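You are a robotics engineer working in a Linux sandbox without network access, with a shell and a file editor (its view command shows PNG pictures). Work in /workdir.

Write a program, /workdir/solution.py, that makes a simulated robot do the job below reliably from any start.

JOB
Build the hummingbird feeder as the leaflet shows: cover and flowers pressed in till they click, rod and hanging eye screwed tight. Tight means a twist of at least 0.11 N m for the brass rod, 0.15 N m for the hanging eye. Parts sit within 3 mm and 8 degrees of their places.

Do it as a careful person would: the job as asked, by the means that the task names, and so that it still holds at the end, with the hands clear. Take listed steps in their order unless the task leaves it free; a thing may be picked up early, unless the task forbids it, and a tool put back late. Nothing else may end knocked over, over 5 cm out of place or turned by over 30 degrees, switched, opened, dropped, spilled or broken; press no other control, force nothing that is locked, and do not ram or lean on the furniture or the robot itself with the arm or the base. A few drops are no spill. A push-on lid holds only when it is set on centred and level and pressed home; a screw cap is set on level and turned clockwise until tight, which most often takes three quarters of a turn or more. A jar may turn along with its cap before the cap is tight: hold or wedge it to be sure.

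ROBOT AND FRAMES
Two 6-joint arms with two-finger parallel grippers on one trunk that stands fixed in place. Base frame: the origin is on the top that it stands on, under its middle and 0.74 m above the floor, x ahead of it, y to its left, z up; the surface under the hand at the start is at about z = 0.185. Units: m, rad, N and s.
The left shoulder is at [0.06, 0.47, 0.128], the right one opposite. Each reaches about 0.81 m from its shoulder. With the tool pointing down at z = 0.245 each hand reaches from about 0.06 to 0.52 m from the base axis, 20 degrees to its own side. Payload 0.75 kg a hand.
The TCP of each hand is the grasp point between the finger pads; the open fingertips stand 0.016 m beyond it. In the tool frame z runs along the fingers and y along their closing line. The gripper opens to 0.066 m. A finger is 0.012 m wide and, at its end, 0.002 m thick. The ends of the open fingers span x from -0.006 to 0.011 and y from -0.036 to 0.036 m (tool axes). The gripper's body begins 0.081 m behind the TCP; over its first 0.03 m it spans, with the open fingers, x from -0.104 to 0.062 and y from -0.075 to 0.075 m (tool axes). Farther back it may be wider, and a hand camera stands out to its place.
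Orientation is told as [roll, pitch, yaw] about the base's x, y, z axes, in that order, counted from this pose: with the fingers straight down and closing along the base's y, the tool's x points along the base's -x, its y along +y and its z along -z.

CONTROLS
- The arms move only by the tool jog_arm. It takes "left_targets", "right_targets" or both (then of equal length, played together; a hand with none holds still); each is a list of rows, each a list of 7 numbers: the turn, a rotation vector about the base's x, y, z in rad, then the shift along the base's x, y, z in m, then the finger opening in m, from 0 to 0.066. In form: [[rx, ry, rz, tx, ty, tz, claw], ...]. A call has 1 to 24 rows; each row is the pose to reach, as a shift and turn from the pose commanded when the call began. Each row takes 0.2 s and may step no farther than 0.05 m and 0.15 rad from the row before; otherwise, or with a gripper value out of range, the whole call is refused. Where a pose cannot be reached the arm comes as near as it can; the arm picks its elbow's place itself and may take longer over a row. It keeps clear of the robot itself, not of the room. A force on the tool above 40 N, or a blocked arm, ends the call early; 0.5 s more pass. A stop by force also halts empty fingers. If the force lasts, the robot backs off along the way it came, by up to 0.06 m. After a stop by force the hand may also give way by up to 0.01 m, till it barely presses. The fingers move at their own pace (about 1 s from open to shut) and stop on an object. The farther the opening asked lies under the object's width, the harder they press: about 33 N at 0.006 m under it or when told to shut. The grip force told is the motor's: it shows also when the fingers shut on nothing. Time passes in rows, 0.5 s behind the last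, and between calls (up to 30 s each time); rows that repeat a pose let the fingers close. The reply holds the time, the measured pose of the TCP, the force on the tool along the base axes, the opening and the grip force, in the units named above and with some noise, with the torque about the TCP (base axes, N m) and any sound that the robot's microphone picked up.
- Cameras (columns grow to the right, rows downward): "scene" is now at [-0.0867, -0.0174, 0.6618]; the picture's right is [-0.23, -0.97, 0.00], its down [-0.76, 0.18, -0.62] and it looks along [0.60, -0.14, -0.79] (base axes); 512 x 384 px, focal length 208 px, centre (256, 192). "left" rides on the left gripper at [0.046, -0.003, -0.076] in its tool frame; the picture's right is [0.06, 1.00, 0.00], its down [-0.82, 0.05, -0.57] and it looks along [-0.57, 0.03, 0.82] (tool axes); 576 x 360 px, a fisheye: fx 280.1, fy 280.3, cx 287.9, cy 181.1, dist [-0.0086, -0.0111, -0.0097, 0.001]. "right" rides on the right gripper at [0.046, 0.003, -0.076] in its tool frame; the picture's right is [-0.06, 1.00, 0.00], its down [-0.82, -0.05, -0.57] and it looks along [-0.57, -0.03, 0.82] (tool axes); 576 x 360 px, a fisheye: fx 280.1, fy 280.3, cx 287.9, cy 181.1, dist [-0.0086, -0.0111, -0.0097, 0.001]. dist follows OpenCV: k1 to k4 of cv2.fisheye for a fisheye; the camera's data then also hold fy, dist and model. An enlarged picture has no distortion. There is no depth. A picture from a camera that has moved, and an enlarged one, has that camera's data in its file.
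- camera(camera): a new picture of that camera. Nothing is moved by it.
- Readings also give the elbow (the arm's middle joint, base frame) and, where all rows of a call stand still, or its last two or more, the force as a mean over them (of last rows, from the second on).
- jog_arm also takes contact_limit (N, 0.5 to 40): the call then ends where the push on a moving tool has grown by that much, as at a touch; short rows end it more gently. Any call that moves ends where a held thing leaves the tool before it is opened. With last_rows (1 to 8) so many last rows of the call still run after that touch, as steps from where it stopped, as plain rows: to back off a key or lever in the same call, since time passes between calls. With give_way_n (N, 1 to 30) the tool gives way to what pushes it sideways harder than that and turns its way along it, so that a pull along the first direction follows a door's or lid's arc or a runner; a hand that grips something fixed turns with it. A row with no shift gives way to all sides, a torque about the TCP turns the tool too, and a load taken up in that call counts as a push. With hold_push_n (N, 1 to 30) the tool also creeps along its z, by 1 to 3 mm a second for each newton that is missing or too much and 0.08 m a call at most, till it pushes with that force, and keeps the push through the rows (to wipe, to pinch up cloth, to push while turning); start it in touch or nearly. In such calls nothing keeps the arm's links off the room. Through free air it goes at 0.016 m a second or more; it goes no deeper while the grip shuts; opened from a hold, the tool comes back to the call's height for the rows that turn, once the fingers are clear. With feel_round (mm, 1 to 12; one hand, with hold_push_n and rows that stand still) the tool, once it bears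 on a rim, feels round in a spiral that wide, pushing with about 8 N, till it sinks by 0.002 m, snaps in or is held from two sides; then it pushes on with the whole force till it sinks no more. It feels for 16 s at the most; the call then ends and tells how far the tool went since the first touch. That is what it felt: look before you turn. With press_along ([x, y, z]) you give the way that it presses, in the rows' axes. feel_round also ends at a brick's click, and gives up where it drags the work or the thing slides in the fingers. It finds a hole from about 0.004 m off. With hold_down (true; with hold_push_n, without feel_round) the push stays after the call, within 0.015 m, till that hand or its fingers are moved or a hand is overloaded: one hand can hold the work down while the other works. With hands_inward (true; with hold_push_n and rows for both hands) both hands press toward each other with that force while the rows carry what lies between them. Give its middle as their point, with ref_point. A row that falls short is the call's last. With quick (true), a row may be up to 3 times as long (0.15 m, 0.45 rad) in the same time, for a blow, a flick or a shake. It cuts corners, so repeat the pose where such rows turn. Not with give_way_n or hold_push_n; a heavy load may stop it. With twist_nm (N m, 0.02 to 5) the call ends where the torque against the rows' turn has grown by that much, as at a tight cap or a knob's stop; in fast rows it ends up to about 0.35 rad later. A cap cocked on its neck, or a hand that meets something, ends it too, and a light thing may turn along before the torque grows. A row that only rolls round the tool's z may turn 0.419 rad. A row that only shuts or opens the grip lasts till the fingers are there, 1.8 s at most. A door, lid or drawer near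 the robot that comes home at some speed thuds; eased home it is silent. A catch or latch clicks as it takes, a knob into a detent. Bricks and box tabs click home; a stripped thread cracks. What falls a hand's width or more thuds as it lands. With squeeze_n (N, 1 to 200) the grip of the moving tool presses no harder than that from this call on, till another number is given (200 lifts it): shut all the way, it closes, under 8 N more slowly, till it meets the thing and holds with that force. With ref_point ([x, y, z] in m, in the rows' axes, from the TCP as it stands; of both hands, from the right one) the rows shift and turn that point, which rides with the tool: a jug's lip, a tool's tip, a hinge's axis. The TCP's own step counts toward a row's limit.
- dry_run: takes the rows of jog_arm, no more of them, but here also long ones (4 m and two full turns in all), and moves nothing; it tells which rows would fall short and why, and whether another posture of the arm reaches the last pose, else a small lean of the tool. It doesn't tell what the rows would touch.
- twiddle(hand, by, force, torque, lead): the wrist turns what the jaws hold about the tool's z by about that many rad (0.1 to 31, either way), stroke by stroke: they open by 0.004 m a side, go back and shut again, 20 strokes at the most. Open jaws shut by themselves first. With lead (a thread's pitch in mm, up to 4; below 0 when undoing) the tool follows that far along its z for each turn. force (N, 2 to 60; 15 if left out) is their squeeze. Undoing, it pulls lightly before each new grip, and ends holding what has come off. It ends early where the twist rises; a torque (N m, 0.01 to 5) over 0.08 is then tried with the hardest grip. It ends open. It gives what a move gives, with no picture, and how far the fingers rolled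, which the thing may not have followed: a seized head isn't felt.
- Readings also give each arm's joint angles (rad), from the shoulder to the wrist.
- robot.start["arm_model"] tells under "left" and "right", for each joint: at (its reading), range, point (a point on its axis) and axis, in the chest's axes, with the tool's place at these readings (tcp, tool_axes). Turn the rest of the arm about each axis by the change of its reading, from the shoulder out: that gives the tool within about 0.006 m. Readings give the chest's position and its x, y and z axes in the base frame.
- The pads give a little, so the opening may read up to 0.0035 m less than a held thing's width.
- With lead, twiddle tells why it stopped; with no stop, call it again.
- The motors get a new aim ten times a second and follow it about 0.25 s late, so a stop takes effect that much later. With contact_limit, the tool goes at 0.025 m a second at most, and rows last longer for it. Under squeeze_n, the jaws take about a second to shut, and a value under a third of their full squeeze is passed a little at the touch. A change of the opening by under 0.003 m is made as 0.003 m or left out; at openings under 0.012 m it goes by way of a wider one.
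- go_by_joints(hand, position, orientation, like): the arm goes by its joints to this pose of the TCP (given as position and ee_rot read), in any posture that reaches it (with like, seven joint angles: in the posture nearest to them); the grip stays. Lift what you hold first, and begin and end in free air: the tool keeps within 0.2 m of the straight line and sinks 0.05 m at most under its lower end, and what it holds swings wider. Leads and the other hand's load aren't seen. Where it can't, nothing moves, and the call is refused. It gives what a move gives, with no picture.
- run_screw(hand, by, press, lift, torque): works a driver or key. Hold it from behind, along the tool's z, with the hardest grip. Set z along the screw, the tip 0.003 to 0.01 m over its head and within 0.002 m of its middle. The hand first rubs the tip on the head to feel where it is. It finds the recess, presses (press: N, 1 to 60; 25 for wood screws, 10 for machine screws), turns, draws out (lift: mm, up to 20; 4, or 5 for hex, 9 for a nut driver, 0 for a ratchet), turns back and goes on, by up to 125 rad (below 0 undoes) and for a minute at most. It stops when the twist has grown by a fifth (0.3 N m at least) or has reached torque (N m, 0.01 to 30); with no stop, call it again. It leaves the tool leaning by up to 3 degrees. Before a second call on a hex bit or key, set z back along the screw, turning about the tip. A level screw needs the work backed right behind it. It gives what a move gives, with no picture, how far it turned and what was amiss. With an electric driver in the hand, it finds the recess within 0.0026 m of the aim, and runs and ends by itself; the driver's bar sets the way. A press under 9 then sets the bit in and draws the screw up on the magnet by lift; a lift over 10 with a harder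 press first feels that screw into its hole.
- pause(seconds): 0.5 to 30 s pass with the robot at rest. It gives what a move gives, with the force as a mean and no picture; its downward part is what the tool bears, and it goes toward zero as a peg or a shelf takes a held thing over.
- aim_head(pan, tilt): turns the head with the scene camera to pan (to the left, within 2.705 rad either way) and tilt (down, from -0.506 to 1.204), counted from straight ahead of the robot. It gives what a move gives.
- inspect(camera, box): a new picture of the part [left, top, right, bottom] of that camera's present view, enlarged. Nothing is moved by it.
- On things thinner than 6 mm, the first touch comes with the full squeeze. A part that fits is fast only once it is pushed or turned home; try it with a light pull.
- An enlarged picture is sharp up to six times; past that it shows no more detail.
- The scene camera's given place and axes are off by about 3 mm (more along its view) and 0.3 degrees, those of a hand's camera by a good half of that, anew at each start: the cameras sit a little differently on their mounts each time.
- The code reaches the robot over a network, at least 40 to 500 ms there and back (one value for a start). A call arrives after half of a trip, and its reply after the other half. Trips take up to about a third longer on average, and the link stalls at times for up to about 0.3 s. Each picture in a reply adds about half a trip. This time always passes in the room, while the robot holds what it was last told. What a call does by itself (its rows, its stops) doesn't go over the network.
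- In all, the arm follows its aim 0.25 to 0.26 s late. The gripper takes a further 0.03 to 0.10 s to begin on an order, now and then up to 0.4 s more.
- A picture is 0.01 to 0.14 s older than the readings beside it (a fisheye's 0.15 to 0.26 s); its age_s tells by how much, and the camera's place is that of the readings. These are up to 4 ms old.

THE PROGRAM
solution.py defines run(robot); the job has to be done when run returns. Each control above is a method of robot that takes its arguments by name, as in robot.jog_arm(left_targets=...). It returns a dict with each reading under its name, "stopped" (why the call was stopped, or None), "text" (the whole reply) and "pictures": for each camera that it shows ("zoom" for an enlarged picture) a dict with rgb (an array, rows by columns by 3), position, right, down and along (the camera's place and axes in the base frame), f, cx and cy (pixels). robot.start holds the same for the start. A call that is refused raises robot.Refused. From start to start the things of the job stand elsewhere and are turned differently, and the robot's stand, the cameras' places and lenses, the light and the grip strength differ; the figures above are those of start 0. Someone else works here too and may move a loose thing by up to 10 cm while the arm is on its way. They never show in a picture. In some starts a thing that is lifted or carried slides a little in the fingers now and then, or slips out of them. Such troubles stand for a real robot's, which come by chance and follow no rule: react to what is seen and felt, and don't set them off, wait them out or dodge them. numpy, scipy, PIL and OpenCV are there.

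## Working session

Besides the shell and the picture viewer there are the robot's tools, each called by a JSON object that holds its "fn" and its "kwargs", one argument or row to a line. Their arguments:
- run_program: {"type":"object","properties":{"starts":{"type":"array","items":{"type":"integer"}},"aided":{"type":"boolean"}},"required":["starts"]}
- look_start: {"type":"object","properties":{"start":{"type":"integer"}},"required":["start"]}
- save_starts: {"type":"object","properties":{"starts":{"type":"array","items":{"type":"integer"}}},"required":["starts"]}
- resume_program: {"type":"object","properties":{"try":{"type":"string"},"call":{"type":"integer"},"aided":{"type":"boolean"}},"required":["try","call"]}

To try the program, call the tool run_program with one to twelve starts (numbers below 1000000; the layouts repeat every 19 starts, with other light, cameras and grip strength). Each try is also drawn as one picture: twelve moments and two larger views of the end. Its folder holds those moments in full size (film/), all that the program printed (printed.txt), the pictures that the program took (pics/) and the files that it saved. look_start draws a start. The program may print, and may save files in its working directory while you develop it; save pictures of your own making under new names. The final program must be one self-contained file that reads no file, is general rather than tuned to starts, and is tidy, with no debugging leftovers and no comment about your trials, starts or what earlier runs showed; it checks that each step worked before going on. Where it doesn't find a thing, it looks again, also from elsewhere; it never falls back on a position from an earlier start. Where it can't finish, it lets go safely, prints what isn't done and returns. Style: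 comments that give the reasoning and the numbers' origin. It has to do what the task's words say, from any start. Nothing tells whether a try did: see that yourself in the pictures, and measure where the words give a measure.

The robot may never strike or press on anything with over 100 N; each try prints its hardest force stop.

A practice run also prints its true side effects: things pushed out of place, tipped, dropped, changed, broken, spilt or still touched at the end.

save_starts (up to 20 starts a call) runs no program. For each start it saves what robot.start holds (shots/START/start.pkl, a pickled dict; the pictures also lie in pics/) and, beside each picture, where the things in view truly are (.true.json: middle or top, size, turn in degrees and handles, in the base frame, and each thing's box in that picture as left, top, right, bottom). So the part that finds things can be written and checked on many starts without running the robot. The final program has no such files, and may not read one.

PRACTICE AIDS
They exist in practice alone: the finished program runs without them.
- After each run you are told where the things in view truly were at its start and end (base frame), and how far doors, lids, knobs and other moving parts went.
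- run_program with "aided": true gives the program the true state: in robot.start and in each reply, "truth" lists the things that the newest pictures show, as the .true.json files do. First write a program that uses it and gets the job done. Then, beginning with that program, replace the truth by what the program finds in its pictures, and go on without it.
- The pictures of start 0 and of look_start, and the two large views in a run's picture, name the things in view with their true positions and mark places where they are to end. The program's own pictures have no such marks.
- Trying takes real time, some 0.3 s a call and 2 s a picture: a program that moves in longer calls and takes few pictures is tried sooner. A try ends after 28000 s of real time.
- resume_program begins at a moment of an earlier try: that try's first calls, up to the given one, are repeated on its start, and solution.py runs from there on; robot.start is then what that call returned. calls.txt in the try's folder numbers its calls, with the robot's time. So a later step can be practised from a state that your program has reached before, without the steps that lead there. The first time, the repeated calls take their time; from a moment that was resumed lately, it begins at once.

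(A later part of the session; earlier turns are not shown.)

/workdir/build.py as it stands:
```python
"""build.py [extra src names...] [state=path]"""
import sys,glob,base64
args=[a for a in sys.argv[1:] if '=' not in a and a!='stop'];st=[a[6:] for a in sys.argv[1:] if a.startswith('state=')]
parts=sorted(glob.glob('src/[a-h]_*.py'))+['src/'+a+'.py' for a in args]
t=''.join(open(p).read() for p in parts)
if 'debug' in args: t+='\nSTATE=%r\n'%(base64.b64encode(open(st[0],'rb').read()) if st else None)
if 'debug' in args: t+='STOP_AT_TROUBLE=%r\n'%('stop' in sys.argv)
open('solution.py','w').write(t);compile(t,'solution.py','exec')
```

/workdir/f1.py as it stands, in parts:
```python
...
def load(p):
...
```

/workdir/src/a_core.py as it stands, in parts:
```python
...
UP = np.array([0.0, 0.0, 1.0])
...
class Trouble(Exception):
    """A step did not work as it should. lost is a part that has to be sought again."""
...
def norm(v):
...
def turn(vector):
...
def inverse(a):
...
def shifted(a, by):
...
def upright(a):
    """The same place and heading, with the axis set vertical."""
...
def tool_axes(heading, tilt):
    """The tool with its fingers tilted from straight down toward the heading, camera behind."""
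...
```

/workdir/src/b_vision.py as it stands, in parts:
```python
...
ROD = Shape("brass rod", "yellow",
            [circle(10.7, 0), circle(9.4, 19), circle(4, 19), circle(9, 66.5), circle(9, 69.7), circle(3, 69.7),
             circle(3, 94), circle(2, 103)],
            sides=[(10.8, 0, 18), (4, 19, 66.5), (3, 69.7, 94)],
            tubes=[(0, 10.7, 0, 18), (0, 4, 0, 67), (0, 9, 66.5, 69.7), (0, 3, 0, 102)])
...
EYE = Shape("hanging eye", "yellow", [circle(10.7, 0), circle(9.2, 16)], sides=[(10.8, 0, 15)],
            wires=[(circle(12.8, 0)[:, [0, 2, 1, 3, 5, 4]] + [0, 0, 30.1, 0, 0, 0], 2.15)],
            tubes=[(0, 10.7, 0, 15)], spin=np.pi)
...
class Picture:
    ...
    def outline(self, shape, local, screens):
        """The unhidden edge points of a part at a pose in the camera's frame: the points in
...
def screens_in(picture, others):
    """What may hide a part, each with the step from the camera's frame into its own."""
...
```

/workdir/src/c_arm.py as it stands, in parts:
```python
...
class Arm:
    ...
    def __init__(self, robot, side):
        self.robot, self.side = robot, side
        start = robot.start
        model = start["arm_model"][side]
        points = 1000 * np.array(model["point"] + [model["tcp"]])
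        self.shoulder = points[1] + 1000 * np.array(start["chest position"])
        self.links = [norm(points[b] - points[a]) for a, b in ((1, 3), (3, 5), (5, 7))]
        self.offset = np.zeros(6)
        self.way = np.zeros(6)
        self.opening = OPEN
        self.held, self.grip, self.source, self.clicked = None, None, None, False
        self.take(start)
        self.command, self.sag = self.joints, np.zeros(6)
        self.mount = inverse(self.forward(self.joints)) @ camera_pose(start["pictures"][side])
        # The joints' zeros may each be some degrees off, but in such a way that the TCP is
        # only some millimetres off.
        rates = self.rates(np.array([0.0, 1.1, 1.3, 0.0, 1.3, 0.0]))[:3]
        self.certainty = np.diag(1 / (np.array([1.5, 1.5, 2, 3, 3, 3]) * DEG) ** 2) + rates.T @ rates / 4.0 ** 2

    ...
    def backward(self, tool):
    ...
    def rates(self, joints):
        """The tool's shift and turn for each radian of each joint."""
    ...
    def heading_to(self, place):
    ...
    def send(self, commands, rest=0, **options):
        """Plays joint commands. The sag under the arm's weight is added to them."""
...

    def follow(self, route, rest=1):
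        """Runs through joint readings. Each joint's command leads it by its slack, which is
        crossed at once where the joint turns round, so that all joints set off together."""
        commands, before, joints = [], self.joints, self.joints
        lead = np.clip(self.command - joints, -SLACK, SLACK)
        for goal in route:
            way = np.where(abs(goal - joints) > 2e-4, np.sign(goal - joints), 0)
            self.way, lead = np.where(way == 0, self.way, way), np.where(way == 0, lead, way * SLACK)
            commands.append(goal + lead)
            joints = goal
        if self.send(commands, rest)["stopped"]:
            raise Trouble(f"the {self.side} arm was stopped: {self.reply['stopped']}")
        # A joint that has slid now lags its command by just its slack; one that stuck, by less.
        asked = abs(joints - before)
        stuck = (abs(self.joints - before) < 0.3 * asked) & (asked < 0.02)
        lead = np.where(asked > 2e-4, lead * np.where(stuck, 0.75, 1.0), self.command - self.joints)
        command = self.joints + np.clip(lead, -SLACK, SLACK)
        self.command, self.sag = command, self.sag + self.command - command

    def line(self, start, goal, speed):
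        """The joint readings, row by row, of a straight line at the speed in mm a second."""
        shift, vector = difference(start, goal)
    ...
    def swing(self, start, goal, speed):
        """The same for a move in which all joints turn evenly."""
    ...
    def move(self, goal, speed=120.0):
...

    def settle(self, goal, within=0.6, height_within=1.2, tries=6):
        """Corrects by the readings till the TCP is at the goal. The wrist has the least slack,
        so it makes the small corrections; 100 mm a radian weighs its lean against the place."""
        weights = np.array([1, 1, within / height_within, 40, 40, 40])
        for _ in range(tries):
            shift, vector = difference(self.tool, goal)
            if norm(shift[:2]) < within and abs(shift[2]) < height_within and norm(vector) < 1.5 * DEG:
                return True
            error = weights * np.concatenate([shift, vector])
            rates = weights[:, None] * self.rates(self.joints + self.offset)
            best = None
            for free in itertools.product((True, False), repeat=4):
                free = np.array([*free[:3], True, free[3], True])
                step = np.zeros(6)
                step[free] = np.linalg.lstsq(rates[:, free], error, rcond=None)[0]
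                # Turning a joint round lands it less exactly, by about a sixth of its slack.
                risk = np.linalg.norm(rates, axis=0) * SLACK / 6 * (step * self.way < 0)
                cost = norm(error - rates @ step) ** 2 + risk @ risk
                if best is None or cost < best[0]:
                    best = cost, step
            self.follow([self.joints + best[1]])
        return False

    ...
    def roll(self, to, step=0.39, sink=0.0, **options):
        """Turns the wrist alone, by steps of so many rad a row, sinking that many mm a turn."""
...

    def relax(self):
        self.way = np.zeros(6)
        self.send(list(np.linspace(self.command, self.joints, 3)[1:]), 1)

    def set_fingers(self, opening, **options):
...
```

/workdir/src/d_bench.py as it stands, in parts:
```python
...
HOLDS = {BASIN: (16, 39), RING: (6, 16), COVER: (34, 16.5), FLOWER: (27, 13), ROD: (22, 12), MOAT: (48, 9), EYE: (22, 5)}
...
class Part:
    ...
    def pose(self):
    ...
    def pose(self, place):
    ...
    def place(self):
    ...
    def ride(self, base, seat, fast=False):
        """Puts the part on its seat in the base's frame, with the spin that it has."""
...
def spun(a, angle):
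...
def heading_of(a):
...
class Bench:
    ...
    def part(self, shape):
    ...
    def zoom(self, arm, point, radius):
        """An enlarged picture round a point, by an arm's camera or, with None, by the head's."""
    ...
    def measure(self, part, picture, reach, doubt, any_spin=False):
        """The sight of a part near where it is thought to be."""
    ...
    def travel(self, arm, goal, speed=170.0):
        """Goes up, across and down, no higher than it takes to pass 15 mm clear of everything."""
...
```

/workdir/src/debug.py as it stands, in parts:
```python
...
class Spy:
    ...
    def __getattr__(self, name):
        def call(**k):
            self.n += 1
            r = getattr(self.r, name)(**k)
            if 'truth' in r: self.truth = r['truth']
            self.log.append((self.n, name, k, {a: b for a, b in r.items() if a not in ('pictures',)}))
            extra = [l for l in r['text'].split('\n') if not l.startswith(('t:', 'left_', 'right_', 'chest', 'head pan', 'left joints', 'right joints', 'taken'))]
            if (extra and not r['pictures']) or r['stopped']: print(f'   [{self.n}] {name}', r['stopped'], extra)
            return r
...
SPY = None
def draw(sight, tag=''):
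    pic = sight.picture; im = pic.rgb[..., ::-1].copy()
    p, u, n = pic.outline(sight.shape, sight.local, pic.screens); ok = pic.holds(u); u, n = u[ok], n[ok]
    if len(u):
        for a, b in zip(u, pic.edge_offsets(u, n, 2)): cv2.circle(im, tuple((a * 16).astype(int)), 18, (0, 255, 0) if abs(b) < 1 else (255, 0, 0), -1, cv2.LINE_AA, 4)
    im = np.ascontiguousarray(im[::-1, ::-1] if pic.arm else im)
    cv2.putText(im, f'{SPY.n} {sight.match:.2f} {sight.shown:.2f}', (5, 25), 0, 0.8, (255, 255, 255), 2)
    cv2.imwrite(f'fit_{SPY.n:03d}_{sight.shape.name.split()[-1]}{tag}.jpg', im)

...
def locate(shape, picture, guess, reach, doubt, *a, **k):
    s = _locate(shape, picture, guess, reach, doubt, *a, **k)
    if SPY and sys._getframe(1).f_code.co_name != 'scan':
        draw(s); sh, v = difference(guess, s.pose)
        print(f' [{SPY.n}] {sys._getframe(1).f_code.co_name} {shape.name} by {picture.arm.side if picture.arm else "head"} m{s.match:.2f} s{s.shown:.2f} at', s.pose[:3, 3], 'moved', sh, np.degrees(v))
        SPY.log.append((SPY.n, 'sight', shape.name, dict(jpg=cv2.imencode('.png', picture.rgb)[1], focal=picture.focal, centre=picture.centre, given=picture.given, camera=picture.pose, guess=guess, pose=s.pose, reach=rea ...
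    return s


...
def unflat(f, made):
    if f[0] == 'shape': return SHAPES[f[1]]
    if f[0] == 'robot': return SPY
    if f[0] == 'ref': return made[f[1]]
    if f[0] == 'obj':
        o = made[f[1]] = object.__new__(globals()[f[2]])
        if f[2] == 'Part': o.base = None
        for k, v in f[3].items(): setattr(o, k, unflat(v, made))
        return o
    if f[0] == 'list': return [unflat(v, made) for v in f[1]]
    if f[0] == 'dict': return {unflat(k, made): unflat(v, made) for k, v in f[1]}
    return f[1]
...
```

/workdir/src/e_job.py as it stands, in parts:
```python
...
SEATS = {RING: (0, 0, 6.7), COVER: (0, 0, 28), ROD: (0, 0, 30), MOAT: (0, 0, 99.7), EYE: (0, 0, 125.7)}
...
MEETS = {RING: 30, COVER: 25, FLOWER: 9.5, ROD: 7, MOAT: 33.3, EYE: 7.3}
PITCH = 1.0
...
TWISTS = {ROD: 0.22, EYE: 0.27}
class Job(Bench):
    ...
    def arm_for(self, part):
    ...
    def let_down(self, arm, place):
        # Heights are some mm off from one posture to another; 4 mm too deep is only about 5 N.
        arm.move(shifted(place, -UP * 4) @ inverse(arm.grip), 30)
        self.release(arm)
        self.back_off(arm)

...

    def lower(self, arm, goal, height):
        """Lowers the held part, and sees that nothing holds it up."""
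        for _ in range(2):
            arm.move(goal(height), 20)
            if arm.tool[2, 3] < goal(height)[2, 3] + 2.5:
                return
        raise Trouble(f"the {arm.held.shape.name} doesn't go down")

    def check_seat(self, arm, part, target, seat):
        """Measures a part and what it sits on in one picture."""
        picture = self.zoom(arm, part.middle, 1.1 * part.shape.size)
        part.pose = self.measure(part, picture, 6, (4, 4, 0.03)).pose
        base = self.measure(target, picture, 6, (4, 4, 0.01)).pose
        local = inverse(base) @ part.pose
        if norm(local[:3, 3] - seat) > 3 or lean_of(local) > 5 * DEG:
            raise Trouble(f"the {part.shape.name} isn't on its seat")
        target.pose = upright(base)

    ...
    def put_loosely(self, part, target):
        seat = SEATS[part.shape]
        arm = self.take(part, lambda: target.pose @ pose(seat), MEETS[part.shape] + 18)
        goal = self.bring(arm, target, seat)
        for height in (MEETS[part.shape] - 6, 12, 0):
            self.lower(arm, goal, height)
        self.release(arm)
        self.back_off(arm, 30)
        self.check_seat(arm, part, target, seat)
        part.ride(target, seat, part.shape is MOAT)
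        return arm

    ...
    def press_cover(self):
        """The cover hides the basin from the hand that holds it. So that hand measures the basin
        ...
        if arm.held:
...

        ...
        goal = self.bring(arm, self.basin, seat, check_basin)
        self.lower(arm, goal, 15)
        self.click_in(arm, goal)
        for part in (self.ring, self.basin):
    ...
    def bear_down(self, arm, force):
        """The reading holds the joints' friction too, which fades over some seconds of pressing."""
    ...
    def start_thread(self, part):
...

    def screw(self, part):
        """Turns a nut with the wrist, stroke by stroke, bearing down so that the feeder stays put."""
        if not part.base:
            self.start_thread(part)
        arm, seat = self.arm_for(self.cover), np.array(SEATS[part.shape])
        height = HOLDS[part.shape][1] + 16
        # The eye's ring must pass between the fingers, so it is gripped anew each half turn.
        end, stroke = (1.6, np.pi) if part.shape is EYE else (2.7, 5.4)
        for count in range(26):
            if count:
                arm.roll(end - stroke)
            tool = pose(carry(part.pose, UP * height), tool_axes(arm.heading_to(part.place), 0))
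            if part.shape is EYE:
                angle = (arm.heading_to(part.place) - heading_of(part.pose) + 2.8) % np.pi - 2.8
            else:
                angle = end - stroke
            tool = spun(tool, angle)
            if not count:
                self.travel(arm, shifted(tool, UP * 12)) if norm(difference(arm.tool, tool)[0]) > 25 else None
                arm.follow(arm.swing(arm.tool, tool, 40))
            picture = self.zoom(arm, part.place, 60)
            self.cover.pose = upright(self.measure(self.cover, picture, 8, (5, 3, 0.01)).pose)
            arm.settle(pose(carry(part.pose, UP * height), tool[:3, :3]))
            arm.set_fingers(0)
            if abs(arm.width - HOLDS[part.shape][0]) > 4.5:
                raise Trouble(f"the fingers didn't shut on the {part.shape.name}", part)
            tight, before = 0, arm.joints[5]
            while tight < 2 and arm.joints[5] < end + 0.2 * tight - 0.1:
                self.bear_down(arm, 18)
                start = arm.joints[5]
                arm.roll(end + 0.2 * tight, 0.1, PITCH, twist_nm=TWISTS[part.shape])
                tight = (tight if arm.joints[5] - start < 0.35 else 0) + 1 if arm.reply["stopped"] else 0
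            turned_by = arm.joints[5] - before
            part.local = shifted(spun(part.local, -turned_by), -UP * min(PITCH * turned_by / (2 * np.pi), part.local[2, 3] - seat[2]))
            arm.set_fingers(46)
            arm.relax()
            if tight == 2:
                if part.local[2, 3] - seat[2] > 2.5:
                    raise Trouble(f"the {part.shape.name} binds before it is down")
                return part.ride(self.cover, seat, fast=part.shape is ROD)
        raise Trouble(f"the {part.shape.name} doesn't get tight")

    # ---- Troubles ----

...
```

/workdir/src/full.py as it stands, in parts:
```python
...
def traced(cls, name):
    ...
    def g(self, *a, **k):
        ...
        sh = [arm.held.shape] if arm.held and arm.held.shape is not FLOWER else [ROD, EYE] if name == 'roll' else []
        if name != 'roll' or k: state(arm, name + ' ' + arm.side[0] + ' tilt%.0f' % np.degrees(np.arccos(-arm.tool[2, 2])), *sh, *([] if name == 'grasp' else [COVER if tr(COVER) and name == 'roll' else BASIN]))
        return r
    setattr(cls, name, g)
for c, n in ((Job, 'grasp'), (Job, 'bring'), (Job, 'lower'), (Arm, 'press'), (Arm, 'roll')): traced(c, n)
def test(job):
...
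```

View /workdir/tmp/a.png

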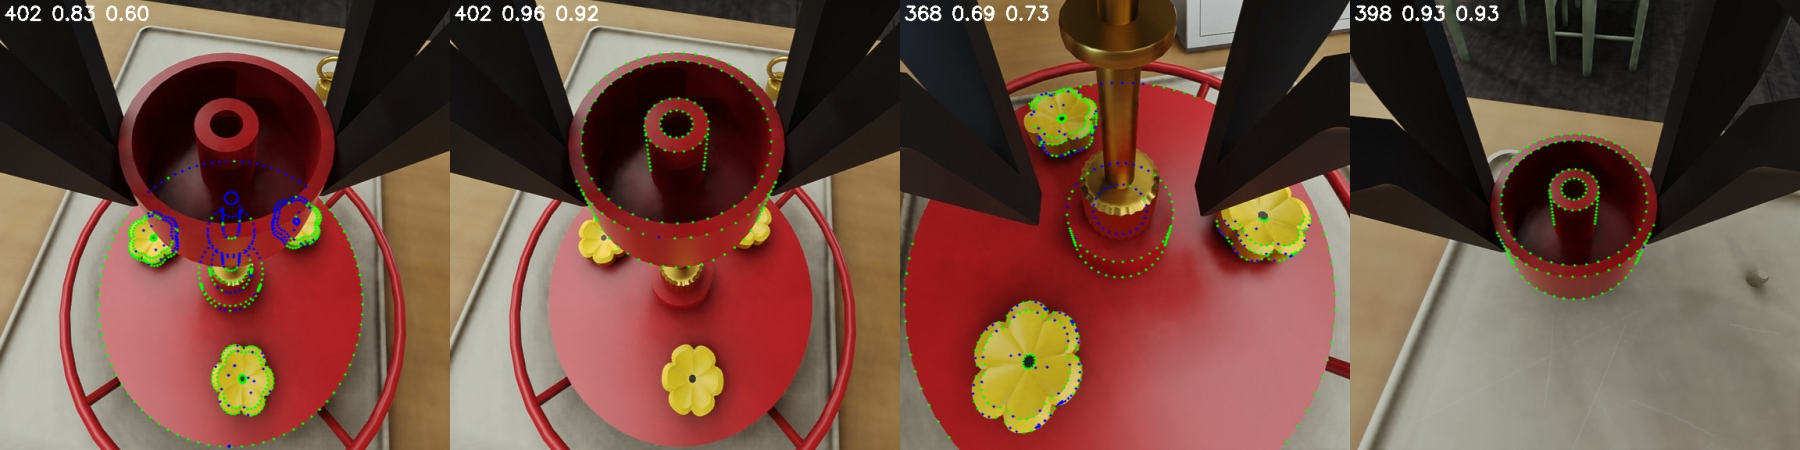

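```bash
cd /workdir; cat > lg.py <<'E'
"""lg.py run first last side names"""
import pickle,numpy as np,sys,glob
from scipy.spatial.transform import Rotation as R
np.set_printoptions(linewidth=200,suppress=True,precision=1)
side=sys.argv[4]
for e in pickle.load(open(glob.glob(f'runs/{sys.argv[1]}*/log.pkl')[0],'rb')):
    if e[1]=='jog_arm' and int(sys.argv[2])<=e[0]<=int(sys.argv[3]):
        r=e[3];T=[t for t in r.get('truth',[]) if any(n in t['name'] for n in sys.argv[5:])]
        rows=e[2].get(side+'_targets')
        if not rows: continue
        print(e[0],len(rows),np.array(rows[-1][3:6])*1000,'->',np.array(r[side+'_position'])*1000,np.degrees(r[side+'_ee_rot']),'F',np.array(r[side+'_contact_force']).round(),'Tz',r[side+'_ft_torque'][2],'w%.1f'%(1000*r[side+'_gripper_width']),*['| %d %d %d y%s t%s'%(*np.array(t['centre'])*1000,t['yaw'],t.get('tilt')) for t in T],'STOP' if r['stopped'] else '')
E
python3 lg.py 030 399 410 right moat rod; python3 lg.py 030 276 293 right rod; python3 - <<'E'
import sys;sys.path.insert(0,'/workdir')
from dev import *
import json
E
```

```text
399 10 [-182.8  -83.9  136.1] -> [ 407.2 -343.1  213. ] [ 3.9 -0.9 13.8] F [16.  5.  6.] Tz -0.02 w45.4 | 408 -345 205 y90.0 t1 | 411 -345 115 y99.0 t0 
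400 2 [  4.1   4.8 -23.1] -> [ 408.6 -340.2  200.9] [ 3.7  0.5 14.2] F [ 2. -0.  6.] Tz -0.01 w45.4 | 410 -342 193 y91.0 t1 | 411 -345 115 y99.0 t0 
401 2 [ 3.2 -2.1  8.5] -> [ 409.7 -341.5  204.3] [ 3.8  0.7 14.2] F [-16.  -4.  -8.] Tz -0.07 w45.4 | 411 -344 196 y91.0 t1 | 411 -345 115 y99.0 t0 
403 4 [-4.1 -3.6 -4.5] -> [ 411.  -344.9  192.5] [ 3.7 -0.4 12.2] F [18.  4.  5.] Tz 0.04 w45.4 | 412 -347 185 y89.0 t0 | 411 -345 115 y99.0 t0 
404 2 [-2.6  5.1 -1.5] -> [ 408.7 -341.9  191.5] [ 3.9 -0.5 12.3] F [17.  5.  5.] Tz 0.11 w45.4 | 410 -344 183 y89.0 t1 | 411 -345 115 y99.0 t0 
405 2 [ 1.5 -3.  -0.5] -> [ 409.2 -343.2  190.9] [ 3.9 -0.6 12.2] F [14.  5.  4.] Tz -0.03 w45.4 | 411 -345 183 y89.0 t1 | 411 -345 115 y99.0 t0 
406 4 [  1.3   3.1 -22.4] -> [ 409.6 -341.9  179.4] [ 4.1  0.4 12.1] F [-0. -0.  6.] Tz 0.06 w45.4 | 411 -344 171 y89.0 t0 | 411 -345 115 y99.0 t0 
407 5 [ -0.3  -1.1 -13.7] -> [ 409.8 -342.   177.8] [ 4.2 -1.4 12. ] F [ 7.  1. 29.] Tz 0.04 w45.4 | 412 -344 170 y89.0 t2 | 412 -345 115 y99.0 t0 
408 5 [ -0.8  -1.2 -12. ] -> [ 410.  -341.9  177.1] [ 3.8 -1.8 11.7] F [ 1.  0. 37.] Tz 0.1 w45.4 | 412 -344 170 y88.0 t2 | 412 -345 115 y99.0 t0 
276 3 [0. 0. 0.] -> [ 416.  -328.2   93.4] [  -2.     2.6 -135.8] F [ 7.  3. 14.] Tz 0.08 w45.9 | 419 -329 119 y-87.0 t0 
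277 3 [ 5.   1.2 12.4] -> [ 416.2 -328.2   93.6] [  -2.1    2.6 -135.6] F [-8.  0. -4.] Tz -0.04 w45.9 | 419 -329 119 y-87.0 t0 
278 15 [0. 0. 0.] -> [ 416.1 -329.1   93.6] [ -3.3  -0.1 173.1] F [ 0.  0. -1.] Tz -0.03 w45.9 | 419 -329 119 y-87.0 t0 
280 2 [ 1.8 -1.3 -2.8] -> [ 416.3 -330.4   94.7] [ -3.3  -0.7 173.3] F [-13.  -4.  -3.] Tz -0.02 w45.9 | 419 -329 119 y-87.0 t0 
281 2 [0.3 1.2 1.3] -> [ 416.4 -328.5   95.3] [ -3.9  -1.  173.9] F [-14.  -4.  -4.] Tz 0.01 w45.9 | 419 -329 119 y-87.0 t0 
282 2 [-0.1  0.1  0.5] -> [ 417.7 -329.    95.5] [ -3.3  -0.6 173.8] F [-12.  -5.  -3.] Tz -0.02 w45.9 | 419 -329 119 y-87.0 t0 
283 2 [-1.4  0.7  0.4] -> [ 416.3 -328.5   96. ] [ -3.3  -1.2 173.8] F [-15.  -4.  -3.] Tz -0.05 w45.9 | 419 -329 119 y-87.0 t0 
284 2 [ 0.6 -1.5 -0. ] -> [ 416.9 -329.1   96. ] [ -3.1  -1.1 173.9] F [-8. -2.  0.] Tz -0.03 w45.9 | 419 -329 119 y-87.0 t0 
285 3 [0. 0. 0.] -> [ 416.6 -329.    96.4] [ -2.9  -1.2 174. ] F [-10.  -4.  -0.] Tz 0.02 w21.0 | 419 -331 119 y-87.0 t0 
286 2 [-2.5 -1.3 -8. ] -> [ 416.7 -329.1   96.1] [ -2.9  -1.2 174. ] F [-9. -3.  6.] Tz 0.02 w21.0 | 419 -331 119 y-87.0 t0 
287 2 [-2.6 -1.3 -7.7] -> [ 416.7 -329.1   96. ] [ -2.9  -1.2 174. ] F [-2.  1. 17.] Tz 0.03 w21.0 | 419 -331 119 y-87.0 t0 
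288 24 [-0.  -0.  -0.4] -> [ 417.5 -329.4   94.4] [ 2.9 -1.1 39.1] F [-1. -0. 15.] Tz 0.16 w20.8 | 418 -331 119 y144.0 t0 
289 24 [-0.  -0.  -0.4] -> [ 417.2 -330.1   93.3] [ -1.3   2.6 -96. ] F [-2. -0. 17.] Tz 0.13 w20.8 | 419 -331 118 y10.0 t0 
290 8 [-0.  -0.  -0.1] -> [ 416.8 -329.9   93.1] [  -2.8    1.1 -136. ] F [-3. -1. 16.] Tz 0.13 w20.8 | 419 -331 118 y-30.0 t0 
291 3 [0. 0. 0.] -> [ 415.8 -330.8   90.2] [  -2.8    0.6 -136.4] F [ 3. -0. 16.] Tz 0.09 w45.7 | 419 -331 118 y-30.0 t0 
292 3 [ 3.6  0.1 14.1] -> [ 416.  -330.9   90.5] [  -2.9    0.6 -136.5] F [4. 4. 2.] Tz 0.06 w45.7 | 419 -331 118 y-30.0 t0 
293 15 [-0.  0. -0.] -> [ 416.8 -332.3   91.8] [ -2.3  -1.5 172.7] F [ 2.  0. -0.] Tz -0.04 w45.7 | 419 -331 119 y174.0 t0 
```

```bash
cd /workdir; python3 sh.py 030 576 227 229 239
```

```text
(no output)
```

View /workdir/tmp/a.png

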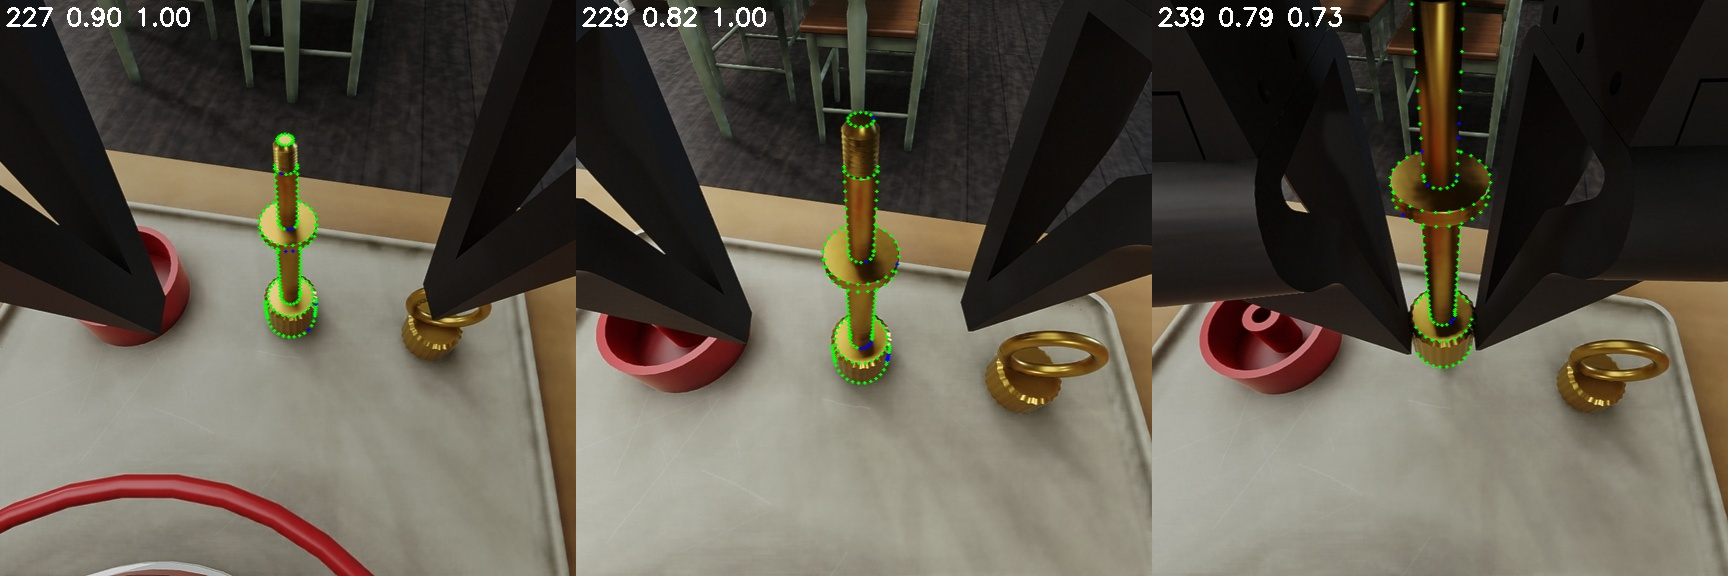

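```bash
cd /workdir; python3 - <<'E'
p='src/c_arm.py';t=open(p).read()
t=t.replace("        self.command, self.sag = self.joints, np.zeros(6)\n","        self.command, self.sag, self.free_sag = self.joints, np.zeros(6), np.zeros(6)\n")
t=t.replace("def follow(self, route, rest=1):","def follow(self, route, touching=False):")
t=t.replace('if self.send(commands, rest)["stopped"]:','if self.send(commands, 1)["stopped"]:')
t=t.replace('''        self.command, self.sag = command, self.sag + self.command - command
''','''        self.command, self.sag = command, self.sag + self.command - command
        if not touching:
            self.free_sag = self.sag
''')
t=t.replace('''    def settle(self,''','''    def sink(self, by, speed=20.0, wiggle=0.0):
        """Goes straight down from where the tool is, onto or into something. With a wiggle, the
        wrist takes the TCP four times round on the way, in circles that shrink from that radius."""
        goal = shifted(self.tool, -UP * by)
        if not wiggle:
            return self.follow(self.line(self.tool, goal, speed), touching=True)
        route = np.linspace(self.joints, self.backward(goal) - self.offset, 25)[1:]
        angles, radii = np.linspace(0, 8 * np.pi, 24), np.linspace(wiggle, 0, 24)
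        route[:, 3:5] += np.linalg.solve(self.rates(self.joints)[:2, 3:5], radii * [np.cos(angles), np.sin(angles)]).T
        self.follow(route, touching=True)

    def settle(self,''')
t=t.replace('''    def relax(self):
        self.way = np.zeros(6)
''','''    def relax(self):
        """Takes back whatever the command lies beyond a touch."""
        self.command, self.sag, self.way = self.command + self.sag - self.free_sag, self.free_sag, np.zeros(6)
''')
open(p,'w').write(t)

p='src/e_job.py';t=open(p).read()
a=t.index('    def lower(');b=t.index('    def check_seat(')
t=t[:a]+'''    def lower(self, arm, goal, height):
        """Lowers the held part in steps that can't press hard. Where an edge holds it up, it is
        wiggled in. Within 2.5 mm of the height it may already be on its seat."""
        stalls = 0
        while (left := arm.tool[2, 3] - goal(height)[2, 3]) > 2.5:
            step, before = min(left, 9), arm.tool[2, 3]
            arm.sink(step)
            if before - arm.tool[2, 3] < 0.3 * step and arm.tool[2, 3] > goal(height)[2, 3] + 2.5:
                stalls += 1
                if stalls > 4:
                    raise Trouble(f"the {arm.held.shape.name} doesn't go down")
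                arm.relax()
                arm.move(shifted(arm.tool, UP * 2), 10)
                arm.sink(6, wiggle=1.5 + 0.5 * stalls)

'''+t[b:]
t=t.replace('''        for height in (MEETS[part.shape] - 6, 12, 0):
            self.lower(arm, goal, height)
''','''        self.lower(arm, goal, 0)
''').replace("        self.lower(arm, goal, 15)\n","")
t=t.replace('''        arm.move(shifted(place, -UP * 4) @ inverse(arm.grip), 30)
''','''        arm.sink(arm.tool[2, 3] - (place @ inverse(arm.grip))[2, 3] + 4, 30)
''')
a=t.index('    def screw(');b=t.index('    # ---- Troubles')
t=t[:a]+'''    def screw(self, part):
        """Turns a nut with the wrist, stroke by stroke, bearing down so that the feeder stays put."""
        if not part.base:
            self.start_thread(part)
        arm, seat = self.arm_for(self.cover), np.array(SEATS[part.shape])
        # The eye's ring must pass between the fingers, so it is gripped anew each half turn.
        end, stroke = (1.6, np.pi) if part.shape is EYE else (2.7, 5.4)
        axis = part.place
        for count in range(26):
            angle = end - stroke
            if part.shape is EYE:
                angle = (arm.heading_to(axis) - heading_of(part.pose) + 2.8) % np.pi - 2.8
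            axes = tool_axes(arm.heading_to(axis) - angle, 0)
            if count:
                arm.roll(angle)
            else:
                tool = pose(part.place + UP * (HOLDS[part.shape][1] + 21), axes)
                if norm(arm.tool[:3, 3] - tool[:3, 3]) > 25:
                    self.travel(arm, tool)
                arm.follow(arm.swing(arm.tool, tool, 40))
            self.cover.pose = upright(self.measure(self.cover, self.zoom(arm, part.place, 60), 8, (5, 3, 0.01)).pose)
            # The fingers draw the feeder back to one axis; following it would let it wander off.
            if norm((part.place - axis)[:2]) > 3.5:
                axis = part.place
            arm.settle(pose((*axis[:2], part.place[2] + HOLDS[part.shape][1] + 16), axes), 1.0, 1.5, 4)
            arm.set_fingers(0)
            if abs(arm.width - HOLDS[part.shape][0]) > 4.5:
                raise Trouble(f"the fingers didn't shut on the {part.shape.name}", part)
            tight, before = 0, arm.joints[5]
            while tight < 2 and arm.joints[5] < end + 0.2 * tight - 0.1:
                self.bear_down(arm, 18)
                start = arm.joints[5]
                arm.roll(end + 0.2 * tight, 0.1, PITCH, twist_nm=TWISTS[part.shape])
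                tight = (tight if arm.joints[5] - start < 0.35 else 0) + 1 if arm.reply["stopped"] else 0
            turned_by = arm.joints[5] - before
            part.local = shifted(spun(part.local, -turned_by), -UP * min(PITCH * turned_by / (2 * np.pi), part.local[2, 3] - seat[2]))
            arm.relax()
            arm.set_fingers(46)
            # Pressing, the hand has sunk onto the rod's top, and would drag it back.
            arm.move(shifted(arm.tool, UP * 7), 30)
            if tight == 2:
                if part.local[2, 3] - seat[2] > 2.5:
                    raise Trouble(f"the {part.shape.name} binds before it is down")
                return part.ride(self.cover, seat, fast=part.shape is ROD)
        raise Trouble(f"the {part.shape.name} doesn't get tight")

'''+t[b:]
open(p,'w').write(t)
p='src/debug.py';t=open(p).read()
t=t.replace("        return o\n    if f[0] == 'list'","        if f[2] == 'Arm' and not hasattr(o, 'free_sag'): o.free_sag = o.sag\n        return o\n    if f[0] == 'list'")
t=t.replace("""if (extra and not r['pictures']) or r['stopped']: print(f'   [{self.n}] {name}', r['stopped'], extra)""","""extra = [l for l in extra if not l.startswith('stop')]
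            if (extra and not r['pictures']) or r['stopped']: print(f'   [{self.n}] {name}', (r['stopped'] or '')[:80], extra or '')""")
t=t.replace("p, u, n = pic.outline(sight.shape, sight.local, pic.screens)","p, u, n = pic.outline(sight.shape, sight.local, screens_in(pic, others))").replace("def draw(sight, tag=''):","def draw(sight, others=(), tag=''):").replace("draw(s);","draw(s, a[0] if a else ());")
open(p,'w').write(t)
p='src/full.py';t=open(p).read()
t=t.replace("if name != 'roll' or k:","if name not in ('roll', 'sink') or k:").replace("(Arm, 'roll')):","(Arm, 'roll'), (Arm, 'sink')):")
open(p,'w').write(t)
E
python3 build.py debug full stop state=runs/030_start19/state_9.bin
```

```text
(no output)
```

{"fn": "resume_program", "kwargs": {
  "try": "030_start19",
  "call": 247,
  "aided": true
}}

```text
start 19: the program ran to its end; ended at 697 s after 206 calls; force stops 0; side effects: none; picture: runs/031_start19/film.png
truly, at the start (base frame, m): nectar basin middle [0.46, -0.089, 0.033], turned -67.0 degrees; perch ring middle [0.421, -0.327, 0.02], turned 91.0 degrees; ant moat cup middle [0.585, -0.264, 0.018], turned 91.0 degrees; feeder cover middle [0.431, 0.142, 0.02], turned 90.0 degrees; flower port middle [0.591, 0.084, 0.019], turned 90.0 degrees; flower port middle [0.591, 0.144, 0.019], turned 90.0 degrees; flower port middle [0.624, 0.245, 0.017], turned -80.0 degrees; brass rod middle [0.589, -0.336, 0.057], turned 91.0 degrees; hanging eye middle [0.59, -0.396, 0.029], turned 91.0 degrees; feeder leaflet middle [0.18, -0.06, 0.133], turned 90.0 degrees; flower tray middle [0.471, 0.143, 0.009], turned 90.0 degrees; perch tray middle [0.471, -0.326, 0.007], turned 91.0 degrees
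truly, at the end (base frame, m): nectar basin middle [0.392, -0.339, 0.038], turned -107.0 degrees; perch ring middle [0.392, -0.34, 0.026], turned 96.0 degrees; ant moat cup middle [0.392, -0.339, 0.146], turned 101.0 degrees; feeder cover middle [0.392, -0.339, 0.048], turned 50.0 degrees; flower port middle [0.429, -0.37, 0.049], turned 30.0 degrees; flower port middle [0.4, -0.292, 0.049], turned 50.0 degrees; flower port middle [0.347, -0.355, 0.049], turned -111.0 degrees; brass rod middle [0.392, -0.339, 0.115], turned 101.0 degrees; hanging eye middle [0.392, -0.339, 0.186], turned -58.0 degrees; perch tray middle [0.469, -0.327, 0.007], turned 91.0 degrees; feeder leaflet middle [0.18, -0.06, 0.133], turned 90.0 degrees; flower tray middle [0.471, 0.143, 0.009], turned 90.0 degrees
 y99.0 t1 | 416 -334 6 y-110.0 t0
   386 lower r tilt1 [ 414.5 -335.1  158. ] [ 0.2 -0.6] F [ 5.  4. 14.] Tz 0.07 roll -0.041 w 45.4 | 415 -334 133 y99.0 t1 | 416 -334 4 y-110.0 t0
 [390] measure moat cup by right m0.96 s0.97 at [ 413.6 -335.8  133.5] moved [-0.2 -0.3  0.1] [0.  0.2 0. ]
 [390] measure cover by right m0.80 s0.52 at [ 413.8 -335.7   33.3] moved [0.2 0.2 1. ] [ 0.2 -0.1 -0. ]
== 11 at call 390
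## 12 set the eye on call 390 t 603.1
 [392] measure hanging eye by right m0.86 s1.00 at [ 586.  -397.3    4.5] moved [3.2 0.7 1.5] [-0.2  0.4  1. ]
 [394] measure hanging eye by right m0.74 s1.00 at [ 585.6 -396.6    4. ] moved [-0.4  0.8 -0.5] [0.8 0.1 0.2]
   403 grasp r tilt0 [ 586.4 -395.7   25.3] [-0.5 -0.1] F [-6. -0.  3.] Tz 0.0 roll -1.468 w 21.1 | 589 -397 5 y91.0 t0
 [405] measure hanging eye by right m0.80 s0.82 at [ 586.4 -395.3   35.2] moved [ 0.6 -0.7  0.4] [1.2 0.1 0. ]
 [408] measure hanging eye by right m0.64 s0.82 at [ 413.1 -336.7  184.9] moved [-0.1 -0.2  0.2] [-0.3  0.4 -0.1]
 [408] measure cover by right m0.88 s0.81 at [ 414.3 -336.1   33. ] moved [ 0.4 -0.3 -0.3] [ 0.1 -0.1 -0.3]
   409 bring r tilt1 [ 415.4 -335.7  191.4] [-0.9 -0. ] F [17.  6.  5.] Tz 0.06 roll -0.144 w 21.1 | 416 -334 169 y28.0 t1 | 416 -334 6 y-110.0 t0
   410 lower r tilt1 [ 415.5 -335.5  184.7] [-1.4 -0.1] F [ 5.  2. 12.] Tz 0.0 roll -0.147 w 21.1 | 416 -334 163 y28.0 t0 | 416 -334 4 y-110.0 t0
== 12 at call 412
## 13 screw the eye tight call 412 t 633.4
 [414] measure cover by right m0.88 s0.78 at [ 413.4 -335.5   33.4] moved [-0.9  0.5  0.3] [-0.  -0.   0.2]
   421 roll r tilt1 [ 412.8 -337.8  185.9] [-0.3  1.4] F [ 4.  2. 20.] Tz 0.04 roll 1.575 w 21.1 | 414 -335 64 y99.0 t0 | 414 -335 162 y-71.0 t0 | 414 -335 33 y48.0 t0
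 [426] measure cover by right m0.81 s0.84 at [ 409.4 -338.8   33.4] moved [-4.  -3.3  0. ] [-0.2 -0.2  2.3]
   434 roll r tilt1 [ 408.4 -337.9  186.7] [-1.3  0.5] F [ 0.  2. 13.] Tz 0.12 roll 1.582 w 21.1 | 410 -337 64 y101.0 t0 | 410 -337 162 y110.0 t0 | 411 -337 33 y50.0 t0
 [439] measure cover by right m0.79 s0.86 at [ 400.7 -340.2   33.1] moved [-8.7 -1.4 -0.3] [-0.  -0.1  0.5]
   448 roll r tilt4 [ 401.  -338.1  176.9] [-4.1 -0.9] F [-4. -1. 11.] Tz 0.07 roll 1.588 w 20.7 | 402 -337 64 y101.0 t0 | 402 -337 161 y-59.0 t0 | 402 -337 33 y50.0 t0
 [453] measure cover by right m0.22 s0.86 at [ 390.2 -343.    32.5] moved [-10.5  -2.8  -0.6] [0.6 1.1 0.1]
Trying to screw the eye tight: the cover isn't where it should be.
stop at trouble
```

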